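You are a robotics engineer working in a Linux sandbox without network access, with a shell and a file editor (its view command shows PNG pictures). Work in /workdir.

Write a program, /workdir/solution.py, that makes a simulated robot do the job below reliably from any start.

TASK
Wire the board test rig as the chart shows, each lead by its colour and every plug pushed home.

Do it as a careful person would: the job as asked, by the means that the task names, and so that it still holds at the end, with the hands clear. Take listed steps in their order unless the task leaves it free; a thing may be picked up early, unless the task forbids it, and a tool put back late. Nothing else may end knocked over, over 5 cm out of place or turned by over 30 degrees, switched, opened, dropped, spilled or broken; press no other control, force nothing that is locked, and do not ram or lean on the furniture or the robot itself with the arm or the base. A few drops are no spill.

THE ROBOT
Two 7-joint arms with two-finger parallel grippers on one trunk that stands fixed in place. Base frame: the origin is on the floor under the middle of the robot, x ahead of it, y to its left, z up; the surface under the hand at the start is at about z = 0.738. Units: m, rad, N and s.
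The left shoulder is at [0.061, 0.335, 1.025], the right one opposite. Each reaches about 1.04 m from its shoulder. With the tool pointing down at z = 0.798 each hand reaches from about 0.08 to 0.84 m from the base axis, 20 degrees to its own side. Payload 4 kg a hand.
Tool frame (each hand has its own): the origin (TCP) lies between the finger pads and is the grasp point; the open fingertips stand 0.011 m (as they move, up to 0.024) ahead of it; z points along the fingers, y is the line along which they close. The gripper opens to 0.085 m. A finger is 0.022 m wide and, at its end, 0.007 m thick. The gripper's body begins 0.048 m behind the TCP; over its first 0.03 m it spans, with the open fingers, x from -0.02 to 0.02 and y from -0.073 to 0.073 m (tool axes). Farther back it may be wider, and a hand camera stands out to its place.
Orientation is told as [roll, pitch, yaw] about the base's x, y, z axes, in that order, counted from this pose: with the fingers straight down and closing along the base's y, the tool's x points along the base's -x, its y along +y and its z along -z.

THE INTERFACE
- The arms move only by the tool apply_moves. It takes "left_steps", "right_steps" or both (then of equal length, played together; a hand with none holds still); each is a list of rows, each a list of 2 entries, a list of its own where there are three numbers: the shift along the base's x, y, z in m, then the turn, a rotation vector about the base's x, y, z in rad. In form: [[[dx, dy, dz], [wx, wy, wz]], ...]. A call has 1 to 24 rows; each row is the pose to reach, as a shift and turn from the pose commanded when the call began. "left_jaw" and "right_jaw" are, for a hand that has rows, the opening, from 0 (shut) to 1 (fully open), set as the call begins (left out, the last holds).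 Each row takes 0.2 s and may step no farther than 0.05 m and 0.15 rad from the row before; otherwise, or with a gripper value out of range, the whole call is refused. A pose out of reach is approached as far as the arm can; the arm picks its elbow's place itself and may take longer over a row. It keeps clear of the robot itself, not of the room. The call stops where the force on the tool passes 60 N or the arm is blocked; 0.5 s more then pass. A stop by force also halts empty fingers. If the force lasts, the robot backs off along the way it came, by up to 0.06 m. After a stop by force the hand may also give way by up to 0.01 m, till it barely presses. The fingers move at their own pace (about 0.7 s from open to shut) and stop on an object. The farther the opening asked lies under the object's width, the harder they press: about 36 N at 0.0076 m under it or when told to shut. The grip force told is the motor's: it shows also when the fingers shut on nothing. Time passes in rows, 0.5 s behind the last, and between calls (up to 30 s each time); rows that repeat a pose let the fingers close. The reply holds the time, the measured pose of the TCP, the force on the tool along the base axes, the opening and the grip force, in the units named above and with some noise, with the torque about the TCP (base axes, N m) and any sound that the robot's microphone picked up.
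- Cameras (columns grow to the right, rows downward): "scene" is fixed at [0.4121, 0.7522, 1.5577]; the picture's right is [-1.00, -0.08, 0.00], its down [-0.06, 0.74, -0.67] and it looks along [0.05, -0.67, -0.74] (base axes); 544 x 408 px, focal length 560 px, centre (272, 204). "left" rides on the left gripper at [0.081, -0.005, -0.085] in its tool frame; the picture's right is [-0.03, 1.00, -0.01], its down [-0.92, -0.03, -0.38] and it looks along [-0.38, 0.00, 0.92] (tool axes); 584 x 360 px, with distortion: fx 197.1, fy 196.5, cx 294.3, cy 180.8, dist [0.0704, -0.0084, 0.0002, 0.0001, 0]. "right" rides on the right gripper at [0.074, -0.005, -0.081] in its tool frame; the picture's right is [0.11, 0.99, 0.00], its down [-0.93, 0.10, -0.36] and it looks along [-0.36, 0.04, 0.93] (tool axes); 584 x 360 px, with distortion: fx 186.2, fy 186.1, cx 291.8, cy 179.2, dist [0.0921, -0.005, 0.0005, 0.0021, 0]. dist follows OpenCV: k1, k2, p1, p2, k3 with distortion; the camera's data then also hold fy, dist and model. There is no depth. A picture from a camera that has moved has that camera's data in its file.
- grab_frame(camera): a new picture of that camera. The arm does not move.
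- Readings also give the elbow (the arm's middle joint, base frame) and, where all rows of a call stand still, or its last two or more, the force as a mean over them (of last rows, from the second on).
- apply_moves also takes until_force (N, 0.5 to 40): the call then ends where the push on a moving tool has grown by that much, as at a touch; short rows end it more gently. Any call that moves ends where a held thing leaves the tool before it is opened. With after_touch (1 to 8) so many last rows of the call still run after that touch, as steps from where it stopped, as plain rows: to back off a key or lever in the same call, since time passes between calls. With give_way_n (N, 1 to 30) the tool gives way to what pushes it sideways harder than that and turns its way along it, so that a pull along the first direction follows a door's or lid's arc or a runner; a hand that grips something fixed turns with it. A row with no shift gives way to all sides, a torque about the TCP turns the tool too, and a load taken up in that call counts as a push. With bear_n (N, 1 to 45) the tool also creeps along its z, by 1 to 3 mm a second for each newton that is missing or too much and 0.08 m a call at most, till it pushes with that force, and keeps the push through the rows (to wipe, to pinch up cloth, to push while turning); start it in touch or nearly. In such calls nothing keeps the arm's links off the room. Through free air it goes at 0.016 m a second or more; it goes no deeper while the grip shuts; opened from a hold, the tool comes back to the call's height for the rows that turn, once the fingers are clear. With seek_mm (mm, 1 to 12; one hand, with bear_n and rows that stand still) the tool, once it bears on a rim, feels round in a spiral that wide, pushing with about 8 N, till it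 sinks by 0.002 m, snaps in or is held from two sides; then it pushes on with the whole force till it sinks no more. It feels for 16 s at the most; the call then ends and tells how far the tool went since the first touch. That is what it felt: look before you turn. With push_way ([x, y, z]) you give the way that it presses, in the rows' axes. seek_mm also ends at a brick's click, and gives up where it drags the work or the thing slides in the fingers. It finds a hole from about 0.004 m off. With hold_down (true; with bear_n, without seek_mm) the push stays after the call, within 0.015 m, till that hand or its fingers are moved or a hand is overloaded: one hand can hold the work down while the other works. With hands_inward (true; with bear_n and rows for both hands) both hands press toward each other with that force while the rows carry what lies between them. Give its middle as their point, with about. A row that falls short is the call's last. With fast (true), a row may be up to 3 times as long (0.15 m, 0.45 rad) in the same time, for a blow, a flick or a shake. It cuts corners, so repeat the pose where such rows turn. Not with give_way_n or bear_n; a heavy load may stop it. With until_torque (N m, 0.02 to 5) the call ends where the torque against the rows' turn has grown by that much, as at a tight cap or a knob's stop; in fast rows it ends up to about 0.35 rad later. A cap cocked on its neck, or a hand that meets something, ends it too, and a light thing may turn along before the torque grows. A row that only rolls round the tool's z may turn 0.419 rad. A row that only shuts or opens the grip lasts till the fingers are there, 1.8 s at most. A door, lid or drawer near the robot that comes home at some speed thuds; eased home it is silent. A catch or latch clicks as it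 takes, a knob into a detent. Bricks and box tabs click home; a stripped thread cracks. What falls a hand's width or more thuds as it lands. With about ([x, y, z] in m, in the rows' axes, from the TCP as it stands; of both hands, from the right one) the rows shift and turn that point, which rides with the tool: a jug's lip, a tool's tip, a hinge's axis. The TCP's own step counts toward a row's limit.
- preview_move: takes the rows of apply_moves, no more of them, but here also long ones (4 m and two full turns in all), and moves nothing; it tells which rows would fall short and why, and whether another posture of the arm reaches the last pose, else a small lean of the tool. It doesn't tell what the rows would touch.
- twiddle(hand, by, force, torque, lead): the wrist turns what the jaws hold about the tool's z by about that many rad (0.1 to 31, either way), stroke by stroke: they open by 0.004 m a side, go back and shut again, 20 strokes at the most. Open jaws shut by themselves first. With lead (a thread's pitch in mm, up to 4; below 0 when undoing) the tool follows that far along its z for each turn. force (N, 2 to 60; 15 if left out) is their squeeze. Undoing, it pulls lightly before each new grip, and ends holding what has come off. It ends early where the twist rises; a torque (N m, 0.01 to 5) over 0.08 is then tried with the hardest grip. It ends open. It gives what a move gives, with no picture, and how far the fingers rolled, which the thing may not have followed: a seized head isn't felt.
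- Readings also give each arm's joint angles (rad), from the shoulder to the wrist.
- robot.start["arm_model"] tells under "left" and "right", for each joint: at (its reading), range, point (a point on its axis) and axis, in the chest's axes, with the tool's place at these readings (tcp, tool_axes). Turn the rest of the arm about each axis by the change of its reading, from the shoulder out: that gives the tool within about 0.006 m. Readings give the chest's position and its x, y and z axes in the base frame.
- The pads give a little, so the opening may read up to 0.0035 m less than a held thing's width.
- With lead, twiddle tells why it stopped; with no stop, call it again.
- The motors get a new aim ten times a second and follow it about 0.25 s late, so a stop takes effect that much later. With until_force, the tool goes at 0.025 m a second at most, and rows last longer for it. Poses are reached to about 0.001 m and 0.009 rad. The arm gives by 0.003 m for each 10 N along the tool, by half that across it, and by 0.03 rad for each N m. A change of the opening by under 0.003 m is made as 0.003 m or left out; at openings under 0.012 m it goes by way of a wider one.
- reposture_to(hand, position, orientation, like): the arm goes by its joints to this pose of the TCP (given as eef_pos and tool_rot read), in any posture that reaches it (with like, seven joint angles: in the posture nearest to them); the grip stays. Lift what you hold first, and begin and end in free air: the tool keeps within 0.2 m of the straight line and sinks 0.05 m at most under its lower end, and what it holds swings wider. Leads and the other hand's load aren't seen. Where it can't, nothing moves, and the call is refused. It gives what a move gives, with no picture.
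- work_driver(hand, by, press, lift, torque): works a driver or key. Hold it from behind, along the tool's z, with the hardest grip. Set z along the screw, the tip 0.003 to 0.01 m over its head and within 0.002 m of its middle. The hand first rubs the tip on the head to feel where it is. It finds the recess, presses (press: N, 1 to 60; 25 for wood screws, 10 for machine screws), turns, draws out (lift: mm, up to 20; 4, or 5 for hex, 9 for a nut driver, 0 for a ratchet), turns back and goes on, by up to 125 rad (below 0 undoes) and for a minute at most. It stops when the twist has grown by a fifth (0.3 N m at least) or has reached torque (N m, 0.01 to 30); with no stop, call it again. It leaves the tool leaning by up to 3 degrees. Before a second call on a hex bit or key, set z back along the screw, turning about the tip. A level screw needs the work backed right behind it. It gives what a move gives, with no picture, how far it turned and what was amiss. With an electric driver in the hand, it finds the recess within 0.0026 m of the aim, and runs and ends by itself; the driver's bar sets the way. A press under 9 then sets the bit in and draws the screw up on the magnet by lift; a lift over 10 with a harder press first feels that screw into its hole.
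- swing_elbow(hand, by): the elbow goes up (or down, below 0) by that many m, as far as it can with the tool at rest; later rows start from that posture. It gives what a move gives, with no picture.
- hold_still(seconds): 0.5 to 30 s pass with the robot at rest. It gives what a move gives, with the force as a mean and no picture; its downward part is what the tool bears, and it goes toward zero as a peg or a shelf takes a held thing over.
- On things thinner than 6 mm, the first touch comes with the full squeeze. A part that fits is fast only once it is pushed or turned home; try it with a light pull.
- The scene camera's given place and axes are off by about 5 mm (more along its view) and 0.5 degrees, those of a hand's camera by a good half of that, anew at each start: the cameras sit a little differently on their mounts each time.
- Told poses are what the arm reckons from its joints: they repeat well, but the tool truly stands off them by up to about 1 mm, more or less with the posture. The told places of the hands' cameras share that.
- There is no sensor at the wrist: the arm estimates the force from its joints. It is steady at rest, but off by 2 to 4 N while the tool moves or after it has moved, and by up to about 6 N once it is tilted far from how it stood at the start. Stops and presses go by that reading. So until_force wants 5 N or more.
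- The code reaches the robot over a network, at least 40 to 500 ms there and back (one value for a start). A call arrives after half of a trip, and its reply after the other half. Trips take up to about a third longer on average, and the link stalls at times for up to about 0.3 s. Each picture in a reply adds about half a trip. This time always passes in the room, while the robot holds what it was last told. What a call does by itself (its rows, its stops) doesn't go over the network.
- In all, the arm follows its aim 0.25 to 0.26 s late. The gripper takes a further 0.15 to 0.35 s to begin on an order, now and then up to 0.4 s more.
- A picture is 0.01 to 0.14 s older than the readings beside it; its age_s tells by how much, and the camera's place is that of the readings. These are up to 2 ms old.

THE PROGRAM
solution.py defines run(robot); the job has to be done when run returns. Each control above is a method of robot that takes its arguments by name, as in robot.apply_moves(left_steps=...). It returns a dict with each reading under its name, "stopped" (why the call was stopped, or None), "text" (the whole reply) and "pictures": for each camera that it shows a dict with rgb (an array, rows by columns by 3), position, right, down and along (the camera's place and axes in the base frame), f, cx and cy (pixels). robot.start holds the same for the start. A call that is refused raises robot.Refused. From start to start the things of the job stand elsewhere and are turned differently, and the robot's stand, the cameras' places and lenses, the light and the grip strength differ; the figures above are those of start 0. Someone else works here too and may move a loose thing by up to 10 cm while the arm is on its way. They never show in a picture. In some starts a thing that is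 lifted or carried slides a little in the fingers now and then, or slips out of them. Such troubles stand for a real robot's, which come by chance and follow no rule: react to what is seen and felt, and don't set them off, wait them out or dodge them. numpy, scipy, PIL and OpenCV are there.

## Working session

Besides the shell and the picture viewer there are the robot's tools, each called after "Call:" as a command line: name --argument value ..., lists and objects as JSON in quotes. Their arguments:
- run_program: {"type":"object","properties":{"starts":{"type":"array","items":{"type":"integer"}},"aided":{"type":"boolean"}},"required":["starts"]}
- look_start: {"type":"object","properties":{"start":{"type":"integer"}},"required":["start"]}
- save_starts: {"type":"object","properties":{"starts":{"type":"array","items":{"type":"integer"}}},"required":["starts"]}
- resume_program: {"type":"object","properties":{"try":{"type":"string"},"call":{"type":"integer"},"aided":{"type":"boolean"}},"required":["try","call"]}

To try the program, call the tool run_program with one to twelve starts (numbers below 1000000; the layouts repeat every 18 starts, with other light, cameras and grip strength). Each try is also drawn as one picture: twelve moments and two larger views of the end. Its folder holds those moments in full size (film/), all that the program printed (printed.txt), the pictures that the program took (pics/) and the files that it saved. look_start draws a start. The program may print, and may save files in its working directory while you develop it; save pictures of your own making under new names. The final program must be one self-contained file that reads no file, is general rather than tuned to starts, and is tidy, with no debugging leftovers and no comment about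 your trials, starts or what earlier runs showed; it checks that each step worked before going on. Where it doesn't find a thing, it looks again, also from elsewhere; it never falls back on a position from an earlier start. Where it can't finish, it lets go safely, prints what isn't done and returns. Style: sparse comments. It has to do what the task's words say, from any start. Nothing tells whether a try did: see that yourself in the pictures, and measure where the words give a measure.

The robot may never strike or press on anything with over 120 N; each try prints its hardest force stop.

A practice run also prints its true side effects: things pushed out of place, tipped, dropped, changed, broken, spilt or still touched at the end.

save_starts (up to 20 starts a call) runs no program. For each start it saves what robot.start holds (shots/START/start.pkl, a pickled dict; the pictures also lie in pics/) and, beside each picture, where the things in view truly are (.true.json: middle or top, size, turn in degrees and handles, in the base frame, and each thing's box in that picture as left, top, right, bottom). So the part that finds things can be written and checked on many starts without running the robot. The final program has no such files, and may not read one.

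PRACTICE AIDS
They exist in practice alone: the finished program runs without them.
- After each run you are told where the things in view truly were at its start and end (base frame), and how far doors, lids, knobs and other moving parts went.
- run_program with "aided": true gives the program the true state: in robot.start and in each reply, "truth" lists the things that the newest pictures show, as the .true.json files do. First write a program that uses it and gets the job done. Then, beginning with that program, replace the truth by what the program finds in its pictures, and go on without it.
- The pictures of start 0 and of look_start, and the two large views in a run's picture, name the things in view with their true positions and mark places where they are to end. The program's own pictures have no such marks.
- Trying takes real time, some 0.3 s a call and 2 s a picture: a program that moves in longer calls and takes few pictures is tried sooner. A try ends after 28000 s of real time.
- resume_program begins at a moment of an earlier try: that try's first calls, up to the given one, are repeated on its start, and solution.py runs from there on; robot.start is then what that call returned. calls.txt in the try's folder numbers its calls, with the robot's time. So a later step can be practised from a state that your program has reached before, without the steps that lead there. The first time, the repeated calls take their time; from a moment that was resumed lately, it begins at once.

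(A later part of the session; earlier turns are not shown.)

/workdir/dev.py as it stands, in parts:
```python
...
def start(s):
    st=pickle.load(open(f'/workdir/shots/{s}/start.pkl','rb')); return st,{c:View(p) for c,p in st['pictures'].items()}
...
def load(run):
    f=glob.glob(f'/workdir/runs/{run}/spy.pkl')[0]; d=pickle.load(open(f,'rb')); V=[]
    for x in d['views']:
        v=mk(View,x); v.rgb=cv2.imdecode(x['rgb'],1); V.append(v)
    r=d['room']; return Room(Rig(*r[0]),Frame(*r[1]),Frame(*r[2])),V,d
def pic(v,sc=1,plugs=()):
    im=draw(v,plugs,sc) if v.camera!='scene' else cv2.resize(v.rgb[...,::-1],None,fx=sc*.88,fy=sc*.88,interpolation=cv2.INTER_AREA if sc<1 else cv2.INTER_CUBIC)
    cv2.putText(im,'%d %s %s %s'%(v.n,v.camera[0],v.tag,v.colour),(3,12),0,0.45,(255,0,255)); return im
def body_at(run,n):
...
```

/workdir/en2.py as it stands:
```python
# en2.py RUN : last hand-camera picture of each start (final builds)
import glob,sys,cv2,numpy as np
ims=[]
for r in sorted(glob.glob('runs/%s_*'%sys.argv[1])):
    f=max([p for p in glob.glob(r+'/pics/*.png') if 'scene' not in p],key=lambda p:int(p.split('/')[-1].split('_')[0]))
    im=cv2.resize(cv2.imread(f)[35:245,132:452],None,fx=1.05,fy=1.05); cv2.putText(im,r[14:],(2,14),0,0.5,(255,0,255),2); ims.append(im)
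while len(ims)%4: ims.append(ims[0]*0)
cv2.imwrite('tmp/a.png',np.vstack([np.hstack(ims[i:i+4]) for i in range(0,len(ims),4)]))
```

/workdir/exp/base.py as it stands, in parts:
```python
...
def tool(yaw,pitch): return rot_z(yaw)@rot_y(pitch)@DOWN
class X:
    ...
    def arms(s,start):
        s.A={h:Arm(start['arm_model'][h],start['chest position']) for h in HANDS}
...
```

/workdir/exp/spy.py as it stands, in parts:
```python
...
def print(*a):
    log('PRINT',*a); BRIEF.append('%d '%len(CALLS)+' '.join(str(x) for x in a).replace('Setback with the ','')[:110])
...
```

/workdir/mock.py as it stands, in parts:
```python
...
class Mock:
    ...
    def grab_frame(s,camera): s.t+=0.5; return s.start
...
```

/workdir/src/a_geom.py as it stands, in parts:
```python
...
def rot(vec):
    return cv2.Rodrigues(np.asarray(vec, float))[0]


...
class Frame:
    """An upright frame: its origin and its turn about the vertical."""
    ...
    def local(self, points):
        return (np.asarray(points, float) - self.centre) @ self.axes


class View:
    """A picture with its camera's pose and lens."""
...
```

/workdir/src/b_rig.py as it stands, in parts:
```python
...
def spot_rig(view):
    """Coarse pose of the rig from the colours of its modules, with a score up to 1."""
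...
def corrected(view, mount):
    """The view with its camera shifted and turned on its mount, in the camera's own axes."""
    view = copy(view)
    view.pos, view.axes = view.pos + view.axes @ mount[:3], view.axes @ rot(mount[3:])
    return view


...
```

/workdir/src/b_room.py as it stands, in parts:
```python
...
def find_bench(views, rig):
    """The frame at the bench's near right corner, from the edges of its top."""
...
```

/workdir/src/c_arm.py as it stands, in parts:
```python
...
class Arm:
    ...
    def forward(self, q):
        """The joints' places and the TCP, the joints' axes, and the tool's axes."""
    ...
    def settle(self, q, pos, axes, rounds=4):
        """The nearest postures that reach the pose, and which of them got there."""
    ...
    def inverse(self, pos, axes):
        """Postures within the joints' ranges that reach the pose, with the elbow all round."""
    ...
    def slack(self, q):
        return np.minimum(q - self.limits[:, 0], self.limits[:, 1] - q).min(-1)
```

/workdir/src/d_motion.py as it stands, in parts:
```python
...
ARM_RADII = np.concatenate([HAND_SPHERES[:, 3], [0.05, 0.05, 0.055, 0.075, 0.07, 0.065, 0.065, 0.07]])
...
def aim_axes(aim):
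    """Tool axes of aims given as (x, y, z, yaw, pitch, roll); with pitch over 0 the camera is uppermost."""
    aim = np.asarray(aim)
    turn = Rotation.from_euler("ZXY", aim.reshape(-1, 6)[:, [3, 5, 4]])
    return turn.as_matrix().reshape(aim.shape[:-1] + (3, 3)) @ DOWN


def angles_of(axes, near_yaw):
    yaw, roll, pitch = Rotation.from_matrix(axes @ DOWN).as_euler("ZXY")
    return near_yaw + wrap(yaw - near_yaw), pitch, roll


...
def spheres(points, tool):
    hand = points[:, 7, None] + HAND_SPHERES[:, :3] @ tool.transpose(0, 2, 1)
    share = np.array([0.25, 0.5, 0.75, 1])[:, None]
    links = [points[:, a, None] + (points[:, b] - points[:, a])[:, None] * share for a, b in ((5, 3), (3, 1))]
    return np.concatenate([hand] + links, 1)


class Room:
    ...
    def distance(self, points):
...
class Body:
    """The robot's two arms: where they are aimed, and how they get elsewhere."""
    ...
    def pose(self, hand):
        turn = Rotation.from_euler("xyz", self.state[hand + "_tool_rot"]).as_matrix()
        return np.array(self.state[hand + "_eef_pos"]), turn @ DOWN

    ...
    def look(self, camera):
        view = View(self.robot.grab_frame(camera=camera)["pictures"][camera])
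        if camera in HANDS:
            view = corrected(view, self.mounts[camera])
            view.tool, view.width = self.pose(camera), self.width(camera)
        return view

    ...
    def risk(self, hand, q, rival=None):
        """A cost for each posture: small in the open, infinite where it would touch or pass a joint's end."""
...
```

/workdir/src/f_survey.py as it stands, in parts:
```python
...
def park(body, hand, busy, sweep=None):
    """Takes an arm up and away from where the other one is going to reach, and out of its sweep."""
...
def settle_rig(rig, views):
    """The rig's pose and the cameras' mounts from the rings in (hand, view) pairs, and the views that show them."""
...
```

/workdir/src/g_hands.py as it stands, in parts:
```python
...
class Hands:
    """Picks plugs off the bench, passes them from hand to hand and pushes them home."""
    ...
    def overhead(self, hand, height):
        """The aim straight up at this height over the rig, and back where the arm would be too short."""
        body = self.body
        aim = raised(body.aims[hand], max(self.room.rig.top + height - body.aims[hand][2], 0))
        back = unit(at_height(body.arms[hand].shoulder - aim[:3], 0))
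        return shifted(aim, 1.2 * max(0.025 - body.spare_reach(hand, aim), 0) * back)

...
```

View /workdir/tmp/a.png

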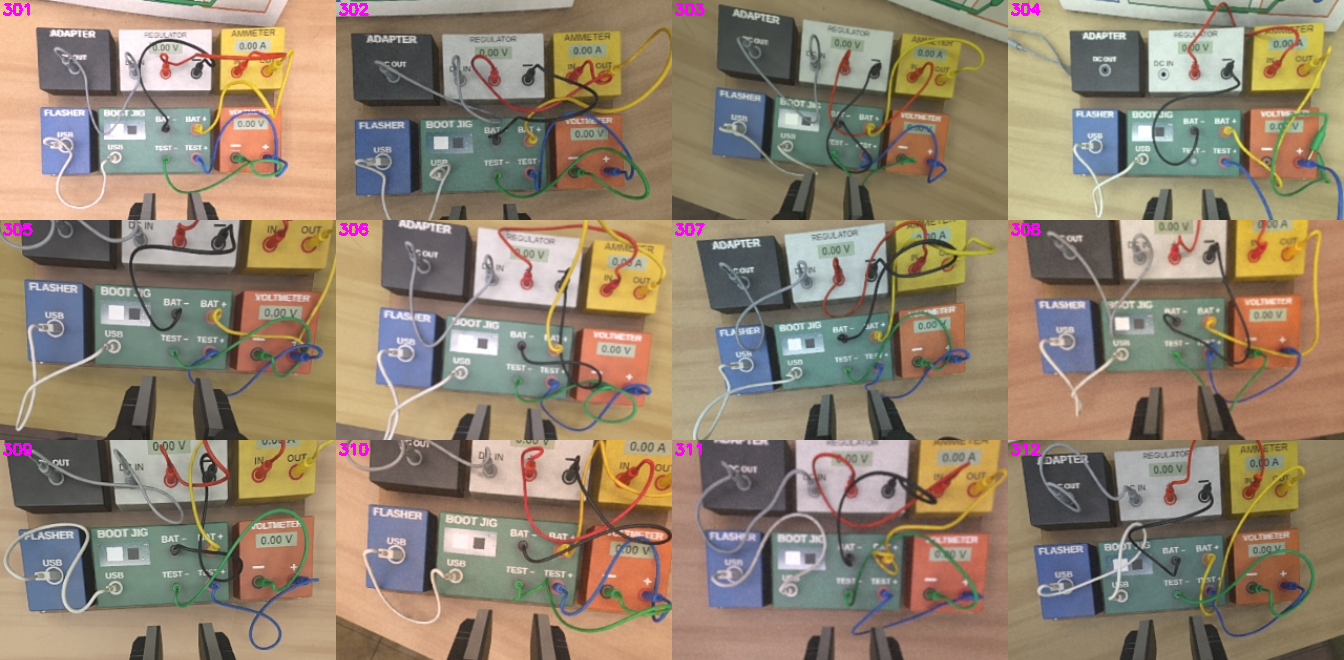

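```bash
cd /workdir && cat > pm.py <<'EOF'
# pm.py RUN_start n1 n2 cols scale : the program's own pictures between two calls (final builds)
import glob,sys,cv2,numpy as np
r='runs/'+sys.argv[1]; n1,n2,cols=map(int,sys.argv[2:5]); sc=float(sys.argv[5])
calls=[l.split() for l in open(r+'/calls.txt') if 'grab_frame' in l]
P=sorted([p for p in glob.glob(r+'/pics/*.png')],key=lambda p:int(p.split('/')[-1].split('_')[0]))
P=P[len(P)-len(calls):]; ims=[]
for c,p in zip(calls,P):
    if n1<=int(c[0])<=n2:
        im=cv2.resize(cv2.imread(p),(int(584*sc),int(360*sc)),interpolation=cv2.INTER_AREA); cv2.putText(im,'%s %s %s'%(c[0],c[1],p.split('_')[-1][0]),(2,12),0,0.42,(255,0,255)); ims.append(im)
while len(ims)%cols: ims.append(ims[0]*0)
cv2.imwrite('tmp/a.png',np.vstack([np.hstack(ims[i:i+cols]) for i in range(0,len(ims),cols)]))
EOF
python3 pm.py 056_start304 440 620 7 0.36
```

```text
(no output)
```

View /workdir/tmp/a.png

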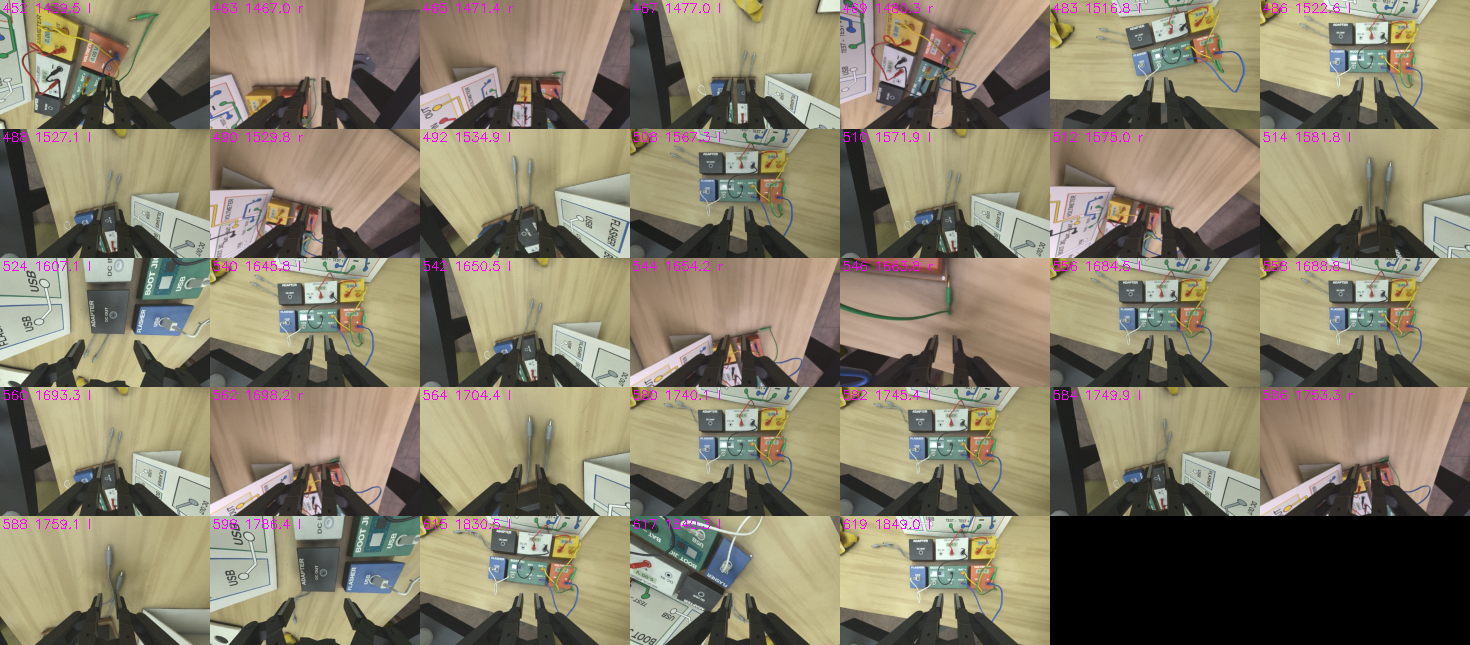

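```bash
cd /workdir && python3 pm.py 056_start304 385 470 5 0.5; sed -n '396,484p' runs/056_start304/calls.txt | awk '{printf "%s:%s%s ", $1,$2,substr($4,1,1)}'
```

```text
396:1282.3a 397:1284.4a 398:1289.7a 399:1289.9g 400:1292.0a 401:1296.5a 402:1297.8a 403:1299.8a 404:1302.9a 405:1308.1a 406:1310.5a 407:1312.1a 408:1314.6r 409:1317.2r 410:1317.4g 411:1320.4a 412:1320.6g 413:1323.0a 414:1324.7a 415:1326.1a 416:1329.8a 417:1332.1a 418:1335.9a 419:1338.4a 420:1340.2a 421:1341.5a 422:1343.3a 423:1346.9a 424:1350.8a 425:1351.1g 426:1353.1a 427:1358.1a 428:1359.4a 429:1361.3a 430:1364.5a 431:1369.3a 432:1372.0a 433:1372.3g 434:1375.4a 435:1375.6g 436:1385.0a 437:1385.1g 438:1387.4a 439:1389.1a 440:1390.6a 441:1408.5a 442:1411.3a 443:1417.6a 444:1420.1a 445:1421.8a 446:1423.3a 447:1425.1a 448:1429.3a 449:1434.0a 450:1436.2a 451:1439.2a 452:1439.5g 453:1441.5a 454:1446.0a 455:1447.3a 456:1449.2a 457:1452.4a 458:1457.2a 459:1460.0a 460:1461.6a 461:1463.8r 462:1466.8r 463:1467.0g 464:1471.2a 465:1471.4g 466:1476.8a 467:1477.0g 468:1480.2a 469:1480.3g 470:1485.8a 471:1487.3a 472:1492.0a 473:1498.4a 474:1499.4a 475:1502.2a 476:1503.5a 477:1504.4a 478:1506.2a 479:1507.1a 480:1509.3a 481:1512.2a 482:1516.5a 483:1516.8g 484:1520.8a 
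```

View /workdir/tmp/a.png

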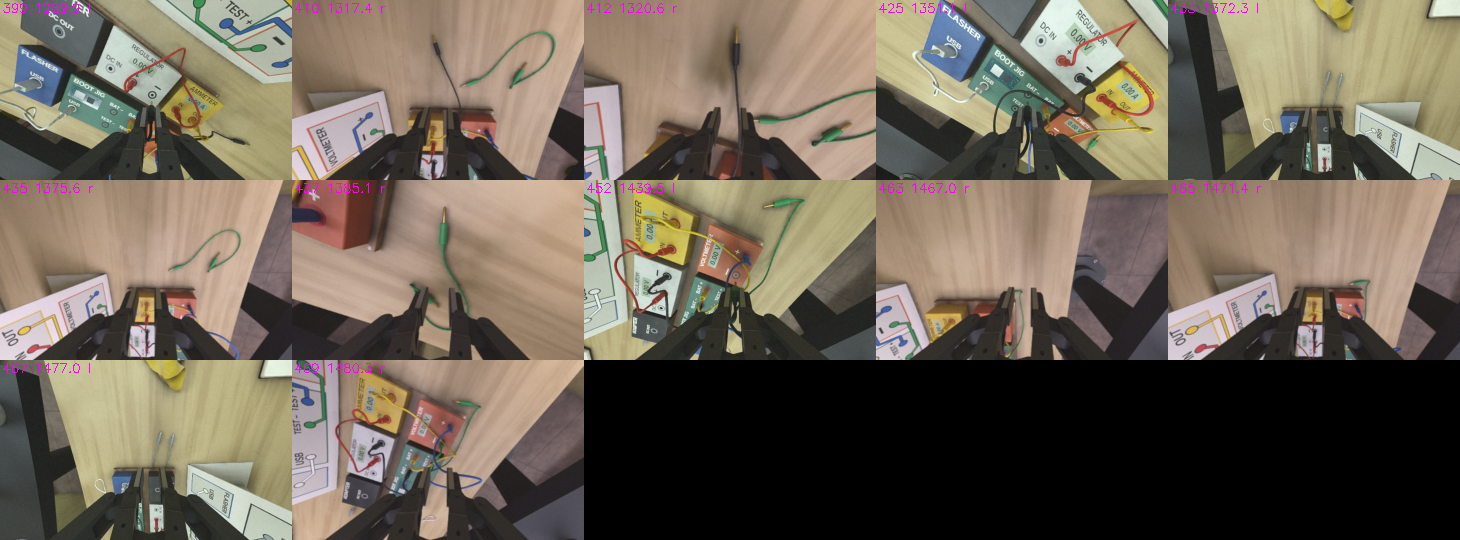

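```bash
cd /workdir
python3 pm.py 056_start302 345 462 7 0.34
```

```text
(no output)
```

View /workdir/tmp/a.png

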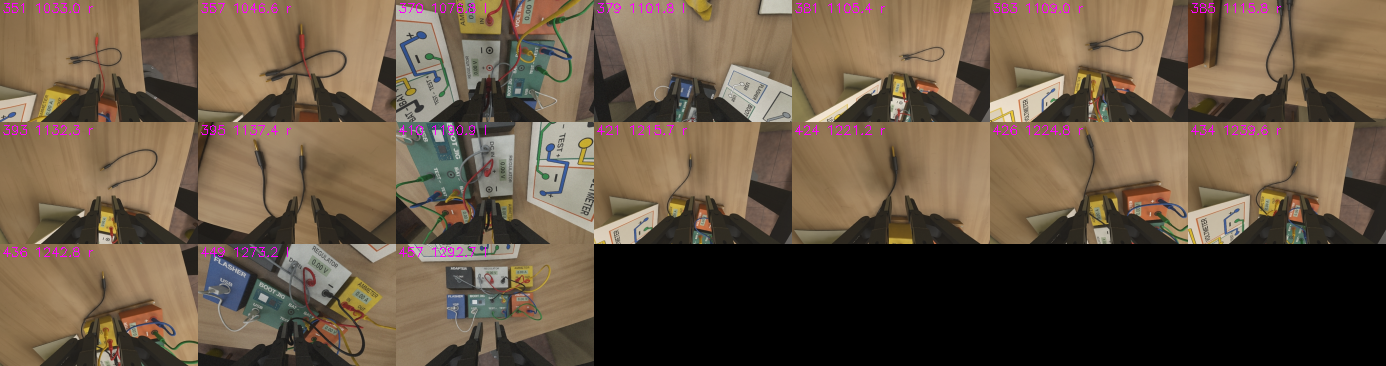

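```bash
cd /workdir && python3 pm.py 056_start302 195 325 8 0.3
```

```text
(no output)
```

View /workdir/tmp/a.png

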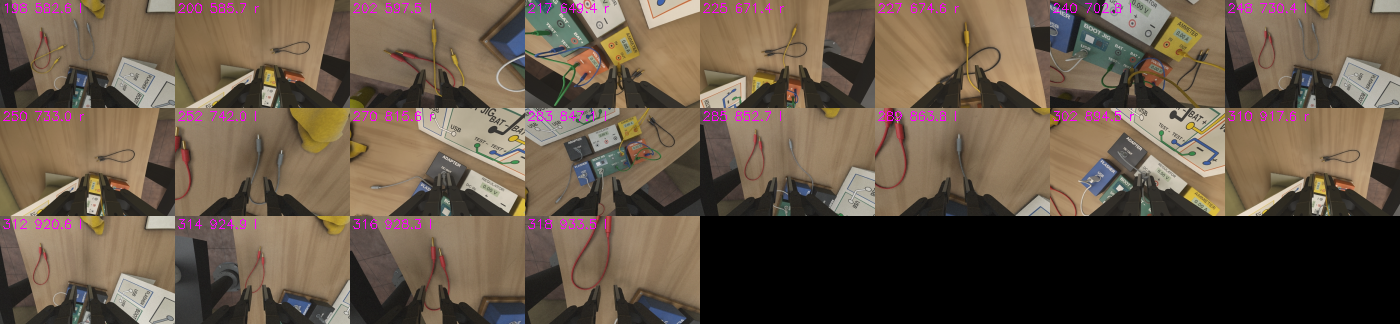

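```bash
cd /workdir && sed -n '269,284p' runs/056_start302/calls.txt | awk '{printf "%s:%s%s ", $1,$2,substr($4,1,1)}'; cat > solution.py <<'EOF'
def run(robot):
    s=robot.start
    for k in ('stopped','right_eef_pos','right_tool_rot','right_joint angles','right_elbow','right_wrist_force','left_eef_pos','left_elbow'): print(k,s.get(k))
    robot.grab_frame(camera='scene')
EOF
```

```text
269:815.5a 270:815.6g 271:817.6a 272:822.2a 273:823.4a 274:825.2a 275:828.3a 276:833.4a 277:838.1a 278:839.3a 279:840.1a 280:841.4a 281:842.2a 282:847.0a 283:847.1g 284:852.5a 
```

Call:
resume_program --try "056_start302" --call 277

```text
start 302: the program ran to its end; ended at 838 s after 1 calls; force stops 0; side effects: none; picture: runs/057_start302/film.png
truly, at the start (base frame, m): grey test lead middle [0.591, 0.411, 0.738]; grey barrel plug middle [0.532, 0.512, 0.74], turned 27.0 degrees; grey barrel plug middle [0.59, 0.505, 0.74], turned -156.0 degrees; red test lead middle [0.384, 0.337, 0.738]; red banana plug middle [0.388, 0.451, 0.74], turned -3.0 degrees; red banana plug middle [0.404, 0.431, 0.74], turned -171.0 degrees; yellow test lead middle [0.389, 0.304, 0.739]; yellow banana plug middle [0.482, 0.402, 0.74], turned 129.0 degrees; yellow banana plug middle [0.456, 0.331, 0.74], turned 147.0 degrees; black test lead middle [0.535, -0.183, 0.737]; black banana plug middle [0.632, -0.153, 0.74], turned 115.0 degrees; black banana plug middle [0.644, -0.168, 0.74], turned 99.0 degrees; blue test lead middle [0.521, -0.141, 0.739]; blue banana plug middle [0.59, -0.235, 0.74], turned 55.0 degrees; blue banana plug middle [0.561, -0.23, 0.74], turned -148.0 degrees; green test lead middle [0.481, -0.334, 0.738]
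truly, at the end (base frame, m): grey test lead middle [0.608, 0.302, 0.764]; grey barrel plug middle [0.665, 0.228, 0.793], turned -64.0 degrees; grey barrel plug middle [0.515, 0.444, 0.74], turned -161.0 degrees; red test lead middle [0.384, 0.337, 0.738]; red banana plug middle [0.388, 0.451, 0.74], turned -3.0 degrees; red banana plug middle [0.404, 0.431, 0.74], turned 9.0 degrees; yellow test lead middle [0.61, 0.009, 0.874]; yellow banana plug middle [0.623, -0.04, 0.79], turned -33.0 degrees; yellow banana plug middle [0.557, 0.069, 0.79], turned -3.0 degrees; black test lead middle [0.535, -0.183, 0.738]; black banana plug middle [0.633, -0.154, 0.74], turned 110.0 degrees; black banana plug middle [0.644, -0.168, 0.74], turned 102.0 degrees; blue test lead middle [0.533, 0.018, 0.804]; blue banana plug middle [0.502, -0.024, 0.79], turned 142.0 degrees; blue banana plug middle [0.515, 0.074, 0.79], turned 21.0 degrees; green test lead middle [0.506, 0.035, 0.837]
stopped stopped in row 20 (right hand): the arm was blocked; the commanded pose is now the measured one
right_eef_pos [0.29, -0.2244, 1.0057]
right_tool_rot [-0.011, 0.019, 1.639]
right_joint angles [-0.99, 0.447, -1.881, 2.053, -2.676, -1.276, 0.569]
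right_elbow [0.1449, -0.4848, 1.407]
right_wrist_force [-0.3, 0.0, 1.6]
left_eef_pos [0.2002, 0.5593, 1.0062]
left_elbow [0.085, 0.2961, 1.4441]
```

```bash
cd /workdir && cp old/final_a.py solution.py; ls runs | tail -1; ls runs/057_start302/pics runs/057_start302/film
```

```text
057_start302
runs/057_start302/film:
00_0s.png
01_29s.png
02_63s.png
03_122s.png
04_169s.png
05_217s.png
06_282s.png
07_369s.png
08_471s.png
09_586s.png
10_730s.png
11_838s.png

runs/057_start302/pics:
321_scene.json
321_scene.png
```

```bash
cd /workdir && cat > tmp/w.py <<'EOF'
from dev import *
import glob
room,V,d=load('047_start122'); st,_=start(14)
print('elbow in bench',room.bench.local([0.1449,-0.4848,1.407]),'bench',room.bench.centre,np.degrees(room.bench.yaw))
b=Body(None,st); b.room=room
q=np.array([[-0.99,0.447,-1.881,2.053,-2.676,-1.276,0.569]]); arm=b.arms['right']
print('risk',b.risk('right',q,False),'slack',arm.slack(q),[j['range'] for j in st['arm_model']['right']['joints']] if 'joints' in st['arm_model']['right'] else '')
P,H,T=arm.forward(q); print((room.distance(spheres(P,T))-ARM_RADII)[0,16:])
out=[]
for r in sorted(glob.glob('runs/055_*')+glob.glob('runs/047_*')):
    d=pickle.load(open(r+'/spy.pkl','rb')); B=Frame(*d['room'][1])
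    E=[(B.local(c[2]['right_elbow'])[1],i+1,c[3]) for i,c in enumerate(d['calls']) if 'right_elbow' in c[2]]
    m=min(E); out.append('%s L%d %.3f %s n<.125:%d'%(r[14:],int(r[14:])%18,m[0],m[2],sum(e[0]<0.125 for e in E)))
print('; '.join(out))
EOF
PYTHONPATH=$PYTHONPATH:.:src python3 tmp/w.py; cat src/c_arm.py | grep -v '^\s*$' | sed -n 1,62p
```

```text
elbow in bench [-0.2972  0.081   0.6715] bench [ 0.4511 -0.5183  0.7355] 9.0
risk [inf] slack [0.3783] 
[ 0.181   0.1209  0.0558 -0.0243  0.0217  0.0699  0.1214  0.1668]
117 L9 0.132 ['hand_over'] n<.125:0; 118 L10 0.144 ['fetch_near'] n<.125:0; 119 L11 0.159 ['hand_over'] n<.125:0; 120 L12 0.139 ['hand_over'] n<.125:0; 121 L13 0.126 ['hand_over'] n<.125:0; 122 L14 0.130 ['fetch_near'] n<.125:0; 124 L16 0.155 ['free_lead'] n<.125:0; 125 L17 0.121 ['hand_over'] n<.125:1; 131 L5 0.107 ['hand_over'] n<.125:25; 132 L6 0.158 ['hand_over'] n<.125:0; 133 L7 0.130 ['hand_over'] n<.125:0; 134 L8 0.137 [] n<.125:0; 136 L10 0.157 ['hand_over'] n<.125:0; 138 L12 0.121 ['hand_over'] n<.125:1; 141 L15 0.136 ['hand_over'] n<.125:0; 144 L0 0.137 ['hand_over'] n<.125:0; 145 L1 0.113 ['hand_over'] n<.125:1; 146 L2 0.159 ['hand_over'] n<.125:0; 147 L3 0.113 ['look_around'] n<.125:24; 148 L4 0.154 ['hand_over'] n<.125:0; 150 L6 0.152 ['hand_over'] n<.125:0; 152 L8 0.148 ['clear_hands'] n<.125:0; 171 L9 0.130 ['hand_over'] n<.125:0; 250 L16 0.155 ['hand_over'] n<.125:0
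from b_room import *
def turns(axis, angles):
    """Rotation matrices about one axis for many angles."""
    k = np.cross(np.eye(3), axis)
    angles = np.asarray(angles)[..., None, None]
    return np.eye(3) + np.sin(angles) * k + (1 - np.cos(angles)) * (k @ k)
class Arm:
    """Kinematics of one arm, for many postures at once."""
    def __init__(self, model, chest):
        self.limits = np.array(model["range"])
        self.points = np.array(model["point"] + [model["tcp"]]) + chest
        self.hinges = np.array([unit(a) for a in model["axis"]])
        self.tool = np.array(model["tool_axes"]).T
        points, hinges, tool = self.forward(-np.array([model["at"]]))
        self.points, self.hinges, self.tool = points[0], hinges[0], tool[0]
        self.signs = np.sign(self.hinges.sum(1))
        self.shoulder = self.points[1]
        self.upper, self.fore, self.hand = np.diff(self.points[1::2, 2])
    def forward(self, q):
        """The joints' places and the TCP, the joints' axes, and the tool's axes."""
        turn = np.broadcast_to(np.eye(3), (len(q), 3, 3))
        points, hinges = [np.broadcast_to(self.points[0], (len(q), 3))], []
        for j in range(7):
            hinges.append(turn @ self.hinges[j])
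            turn = turn @ turns(self.hinges[j], q[:, j])
            points.append(points[-1] + turn @ (self.points[j + 1] - self.points[j]))
        return np.stack(points, 1), np.stack(hinges, 1), turn @ self.tool
    def settle(self, q, pos, axes, rounds=4):
        """The nearest postures that reach the pose, and which of them got there."""
        for _ in range(rounds):
            points, hinges, tool = self.forward(q)
            twist = 0.5 * np.cross(tool, np.broadcast_to(axes, tool.shape), axis=1).sum(2)
            error = np.concatenate([pos - points[:, 7], 0.3 * twist], 1)
            jac = np.concatenate([np.cross(hinges, points[:, 7:] - points[:, :7]), 0.3 * hinges], 2)
            gram = jac.transpose(0, 2, 1) @ jac + 1e-4 * np.eye(6)
            q = q + np.clip((jac @ np.linalg.solve(gram, error[..., None]))[..., 0], -0.4, 0.4)
        return q, np.linalg.norm(error, axis=1) < 0.003
    def inverse(self, pos, axes):
        """Postures within the joints' ranges that reach the pose, with the elbow all round."""
        span = pos - self.hand * axes[:, 2] - self.shoulder
        d = np.linalg.norm(span)
        along = (d * d + self.upper ** 2 - self.fore ** 2) / (2 * d)
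        if not 0.24 < d < self.upper + self.fore - 0.004:
            return np.empty((0, 7))
        side = unit(np.cross(UP, span))
        swing = np.radians(np.arange(-105, 106, 15.0))[:, None]
        elbow = span / d * along + np.sqrt(self.upper ** 2 - along ** 2) * (
            np.cos(swing) * np.cross(span / d, side) + np.sin(swing) * side)
        elbow, flips = np.tile(elbow, (4, 1)), np.repeat([[1, 1, 1], [1, 1, -1], [-1, 1, 1], [-1, 1, -1]], len(swing), 0)
        turn, angles = np.broadcast_to(np.eye(3), (len(elbow), 3, 3)), []
        for link, flip in zip((elbow, span - elbow, np.broadcast_to(axes[:, 2], elbow.shape)), flips.T):
            x, y, z = np.einsum("nij,ni->jn", turn, link)
            angles += [np.arctan2(y * flip, x * flip), flip * np.arctan2(np.hypot(x, y), z)]
            turn = turn @ turns(UP, angles[-2]) @ turns([0, 1.0, 0], angles[-1])
        rest = turn.transpose(0, 2, 1) @ axes @ self.tool.T
        q = np.column_stack(angles + [np.arctan2(rest[:, 1, 0], rest[:, 0, 0])]) * self.signs
        q, reached = self.settle(q[self.slack(q) > 0], pos, axes, 3)
        return q[reached & (self.slack(q) > 0.02)]
    def slack(self, q):
        return np.minimum(q - self.limits[:, 0], self.limits[:, 1] - q).min(-1)
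```

View /workdir/runs/057_start302/pics/321_scene.png

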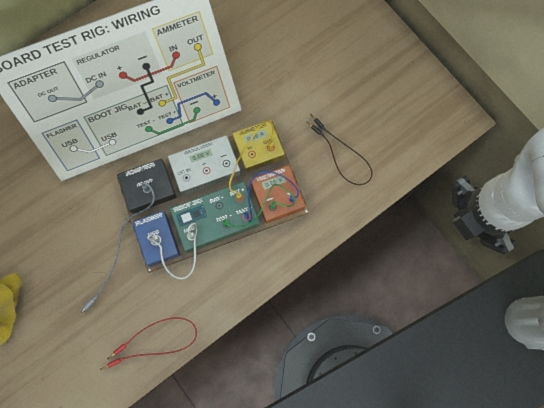

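```bash
cd /workdir; cat > tmp/w2.py <<'EOF'
from dev import *
import glob,json
# bench fit of 302 from its own pictures
st,_=start(14); r='runs/056_start302/pics/'
P=sorted(glob.glob(r+'*.png'),key=lambda p:int(p.split('/')[-1].split('_')[0]))[:22]
print([p.split('/')[-1][:-4] for p in P]); print(json.load(open(P[8][:-4]+'.json')).keys())
E=[]
for r in sorted(glob.glob('runs/055_*')+glob.glob('runs/047_*')):
    d=pickle.load(open(r+'/spy.pkl','rb')); b=Body(None,start(int(r[14:])%18)[0]); arm=b.arms['right']; B=Frame(*d['room'][1]); last=None
    for i,c in enumerate(d['calls']):
        if 'right_steps' in c[1] and last and not c[2]['stopped'] and len(c[1]['right_steps'])>8 and 'bear_n' not in c[1]:
            q0=q=np.array([last['right_joint angles']]); Pp,_,T=arm.forward(q); p0,T0=Pp[0,7],T[0]; m=[9,9,9,9]
            for s,w in c[1]['right_steps']:
                q=arm.settle(q,p0+s,rot(w)@T0)[0]; m=np.minimum(m,[abs(q[0,1]),q[0,3],abs(q[0,5]),arm.slack(q)[0]])
            e=arm.forward(q)[0][0,3]; real=arm.forward(np.array([c[2]['right_joint angles']]))[0][0,3]
            E.append((np.linalg.norm(e-real),r[14:],i+1,c[3],B.local(e)[1].round(3),B.local(real)[1].round(3),m.round(2),real.round(2),np.round(c[2]['right_eef_pos'],2)))
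        if 'right_elbow' in c[2]: last=c[2]
E.sort(key=lambda e:-e[0]); print(len(E),np.percentile([e[0] for e in E],[50,90,97,99]))
for e in E[:16]: print('%.3f'%e[0],*e[1:])
EOF
PYTHONPATH=$PYTHONPATH:.:src python3 tmp/w2.py
```

```text
['000_scene', '000_left', '000_right', '001_scene', '002_left', '003_right', '004_left', '005_right', '008_left', '010_right', '015_right', '018_right', '020_right', '023_right', '029_left', '031_left', '034_left', '036_left', '039_left', '042_left', '044_right', '047_right']
dict_keys(['position', 'right', 'down', 'along', 'f', 'cx', 'cy', 'fy', 'dist', 'model', 'age_s'])
1749 [0.002  0.0049 0.0197 0.0424]
0.103 147 382 ['insert'] 0.236 0.174 [ 0.67  0.64  0.06 -0.55] [ 0.47 -0.4   1.11] [0.74 0.04 0.96]
0.101 147 138 ['hand_over'] 0.302 0.219 [0.38 1.5  0.78 0.69] [ 0.42 -0.35  1.24] [0.61 0.13 0.99]
0.076 124 550 ['hand_over'] 0.421 0.478 [0.49 1.   0.68 0.44] [ 0.18 -0.16  1.39] [0.62 0.1  1.08]
0.067 131 134 ['hand_over'] 0.222 0.156 [0.28 1.77 0.88 0.44] [ 0.36 -0.4   1.31] [ 0.51 -0.02  0.98]
0.065 152 284 ['check_rig'] 0.356 0.401 [0.26 0.84 0.7  0.49] [ 0.13 -0.21  1.42] [ 0.49 -0.11  0.97]
0.062 121 198 ['pick'] 0.381 0.341 [0.97 1.64 1.51 0.13] [ 0.32 -0.15  1.3 ] [ 0.55 -0.1   0.97]
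0.058 250 43 ['hand_over'] 0.235 0.183 [0.27 0.65 0.98 0.19] [ 0.26 -0.44  1.38] [0.51 0.05 1.2 ]
0.057 122 14 [] 0.521 0.561 [0.81 0.4  0.8  0.03] [0.15 0.   1.27] [0.54 0.11 0.88]
0.056 145 246 ['hand_over'] 0.222 0.167 [0.47 1.43 0.94 0.65] [ 0.38 -0.37  1.29] [ 0.58 -0.    0.98]
0.054 125 479 ['hand_over'] 0.242 0.284 [0.53 1.5  0.   0.18] [ 0.37 -0.25  1.3 ] [0.61 0.14 0.97]
0.054 125 142 ['hand_over'] 0.218 0.167 [0.28 1.7  0.85 0.52] [ 0.4  -0.37  1.27] [0.42 0.04 0.97]
0.050 171 305 ['hand_over'] 0.206 0.185 [1.07 1.96 1.76 0.22] [ 0.39 -0.47  1.25] [ 0.45 -0.12  1.  ]
0.050 117 622 ['check_rig'] 0.426 0.447 [0.26 1.57 0.77 0.6 ] [ 0.11 -0.12  1.39] [ 0.43 -0.01  0.97]
0.047 117 306 ['hand_over'] 0.207 0.185 [1.07 1.95 1.76 0.22] [ 0.39 -0.47  1.25] [ 0.45 -0.12  1.  ]
0.046 141 89 ['hand_over'] 0.233 0.188 [0.32 1.73 0.91 0.57] [ 0.37 -0.42  1.29] [ 0.56 -0.05  0.98]
0.046 117 323 ['look_around'] 0.228 0.248 [0.89 1.52 1.56 0.15] [ 0.36 -0.39  1.31] [ 0.49 -0.27  0.93]
```

Call:
save_starts --starts '[302]'

```text
shots/302: start.pkl, pics/000_scene.true.json, pics/000_right.true.json, pics/000_left.true.json
```

```bash
cd /workdir && cat > tmp/w3.py <<'EOF'
from dev import *
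import json
st,V0=start(302); b=Body(None,st); r='runs/056_start302/pics/'
def ld(n,w):
    h=n.split('_')[1]; v=View(dict(json.load(open(r+n+'.json')),rgb=cv2.imread(r+n+'.png')[...,::-1])); p,A=b.pose(h)
    T=v.axes@V0[h].axes.T@A; v.tool=(v.pos-T@b.eyes[h],T); v.width=w; return h,v
views=[ld(n,0.02) for n in '010_right 015_right 018_right 020_right 029_left 031_left 034_left 036_left'.split()]
around=[ld('004_left',0.085),ld('005_right',0.085),ld('008_left',0.085),ld('023_right',0.02)]
rig,M,clear=settle_rig(spot_rig(V0['scene'])[1],views)
B=find_bench([corrected(v,M[h]) for h,v in around+views],rig); print(B.centre,np.degrees(B.yaw),B.local([0.1449,-0.4848,1.407]))
room=load('047_start122')[0]; room.bench=B; room.rig=rig; room.filled={}; b.room=room; arm=b.arms['right']
# posture at insertion from the picture at call 270
P=sorted(glob.glob(r+'*.png'),key=lambda p:int(p.split('/')[-1].split('_')[0])); calls=[l.split() for l in open('runs/056_start302/calls.txt') if 'grab' in l]; P=P[len(P)-len(calls):]
n=[p for c,p in zip(calls,P) if c[0]=='270'][0].split('/')[-1][:-4]; v=ld(n,0.01)[1]; a=np.array([*v.tool[0],*angles_of(v.tool[1],3)]); print(a)
b.aims['right']=a; a=b.overhead if 0 else Hands(b).overhead('right',0.21); e=np.array([0.29,-0.2244,1.0057,1.639,0,0]); q=np.array([[-0.99,0.447,-1.881,2.053,-2.676,-1.276,0.569]])
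for i,x in enumerate(np.linspace(e,a,21)):
    q=arm.settle(q,x[None,:3],aim_axes(x[None]))[0]
    if i%2==0: print(20-i,q[0].round(2),B.local(arm.forward(q)[0][0,3]).round(3))
EOF
PYTHONPATH=$PYTHONPATH:.:src python3 tmp/w3.py
```

```text
[ 0.4502 -0.5125  0.7364] 9.0 [-0.2972  0.0751  0.6706]
[0.6565 0.2225 0.8635 3.5961 0.4403 0.0012]
20 [-0.99  0.46 -1.88  2.05 -2.68 -1.28  0.58] [-0.295  0.069  0.668]
18 [-0.62  0.45 -1.59  1.93 -2.64 -1.3   0.69] [-0.238  0.108  0.67 ]
16 [-0.32  0.54 -1.43  1.79 -2.53 -1.37  0.77] [-0.175  0.136  0.654]
14 [-0.11  0.63 -1.35  1.66 -2.41 -1.46  0.87] [-0.124  0.168  0.632]
12 [ 0.05  0.72 -1.3   1.52 -2.29 -1.53  1.02] [-0.086  0.203  0.609]
10 [ 0.18  0.8  -1.27  1.38 -2.18 -1.57  1.21] [-0.059  0.237  0.586]
8 [ 0.28  0.87 -1.25  1.24 -2.07 -1.59  1.42] [-0.04   0.269  0.565]
6 [ 0.36  0.93 -1.24  1.11 -1.97 -1.58  1.65] [-0.027  0.298  0.544]
4 [ 0.43  1.   -1.23  0.96 -1.89 -1.54  1.9 ] [-0.017  0.325  0.522]
2 [ 0.49  1.06 -1.23  0.8  -1.83 -1.48  2.17] [-0.009  0.352  0.499]
0 [ 0.57  1.13 -1.25  0.57 -1.8  -1.42  2.48] [-0.006  0.384  0.472]
```

```bash
cd /workdir && sed -i 's/^    if i%2==0: print.*$//' tmp/w3.py && cat >> tmp/w3.py <<'EOF'
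b.state=dict(st); L=b.arms['left']; al=np.array([0.2,0.56,1.006,4.71,0,0]); Q=L.inverse(al[:3],aim_axes(al)); b.state['left_joint angles']=Q[np.linalg.norm(L.forward(Q)[0][:,3]-[0.085,0.296,1.444],axis=1).argmin()]; b.aims['left']=al
def sb(plans,jaw=None):
    for p in sorted(plans,key=lambda p:p.cost)[:2]: print('    %.2f'%p.cost,p.path[0][[0,1,3]].round(2),p.way is not None,p.posture.round(2),B.local(arm.forward(p.posture[None])[0][0,3])[1].round(3))
b.start_best=sb; b.aims['right']=a
Q=arm.inverse(a[:3],aim_axes(a))
for qq in [q[0]]+[x for x in Q if np.abs(x-q[0]).max()<0.8]:
    print(qq.round(2)); b.state['right_joint angles']=qq; park(b,'right',np.array([0.515,0.444,0.74]))
EOF
PYTHONPATH=$PYTHONPATH:.:src python3 tmp/w3.py | tail -22
```

```text
[0.6565 0.2225 0.8635 3.5961 0.4403 0.0012]
[ 0.57  1.13 -1.25  0.57 -1.8  -1.42  2.48]
    1.27 [ 0.62 -0.24  1.57] False [-0.02  0.68 -0.38  1.05 -2.91 -1.45  1.26] 0.19
    1.30 [ 0.5  -0.24  1.57] False [-0.18  0.43 -0.57  1.52 -2.91 -1.26  1.15] 0.179
[ 0.58  1.3  -1.9   0.58 -1.16 -1.64  2.49]
    1.38 [ 0.62 -0.24  1.57] False [-0.02  0.68 -0.38  1.05 -2.91 -1.45  1.26] 0.19
    1.38 [ 0.5  -0.24  1.57] False [-0.18  0.43 -0.57  1.52 -2.91 -1.26  1.15] 0.179
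[ 0.56  1.23 -1.65  0.57 -1.41 -1.56  2.47]
    1.33 [ 0.62 -0.24  1.57] False [-0.02  0.68 -0.38  1.05 -2.91 -1.45  1.26] 0.19
    1.33 [ 0.5  -0.24  1.57] False [-0.18  0.43 -0.57  1.52 -2.91 -1.26  1.15] 0.179
[ 0.56  1.17 -1.4   0.57 -1.65 -1.47  2.47]
    1.28 [ 0.62 -0.24  1.57] False [-0.02  0.68 -0.38  1.05 -2.91 -1.45  1.26] 0.19
    1.29 [ 0.5  -0.24  1.57] False [-0.18  0.43 -0.57  1.52 -2.91 -1.26  1.15] 0.179
[ 0.58  1.11 -1.14  0.57 -1.91 -1.39  2.49]
    0.75 [ 0.38 -0.24  1.57] True [-0.76  0.37 -1.35  1.86 -2.76 -1.23  0.86] 0.12
    0.87 [ 0.28 -0.24  1.57] True [-1.42  0.26 -2.01  2.08 -2.89 -1.18  0.87] 0.14
[ 0.61  1.05 -0.87  0.58 -2.16 -1.31  2.53]
    0.21 [ 0.5  -0.24  1.57] True [-0.27  0.46 -0.72  1.51 -2.83 -1.28  1.08] 0.158
    0.34 [ 0.62 -0.24  1.57] True [-0.15  0.75 -0.71  1.04 -2.68 -1.5   1.12] 0.148
[ 0.66  1.   -0.59  0.58 -2.43 -1.25  2.6 ]
    0.29 [ 0.62 -0.24  1.57] True [-0.    0.68 -0.34  1.05 -2.93 -1.45  1.28] 0.194
    0.38 [ 0.62 -0.32  1.57] True [-0.14  0.66 -0.31  1.08 -2.95 -1.43  1.43] 0.162
```

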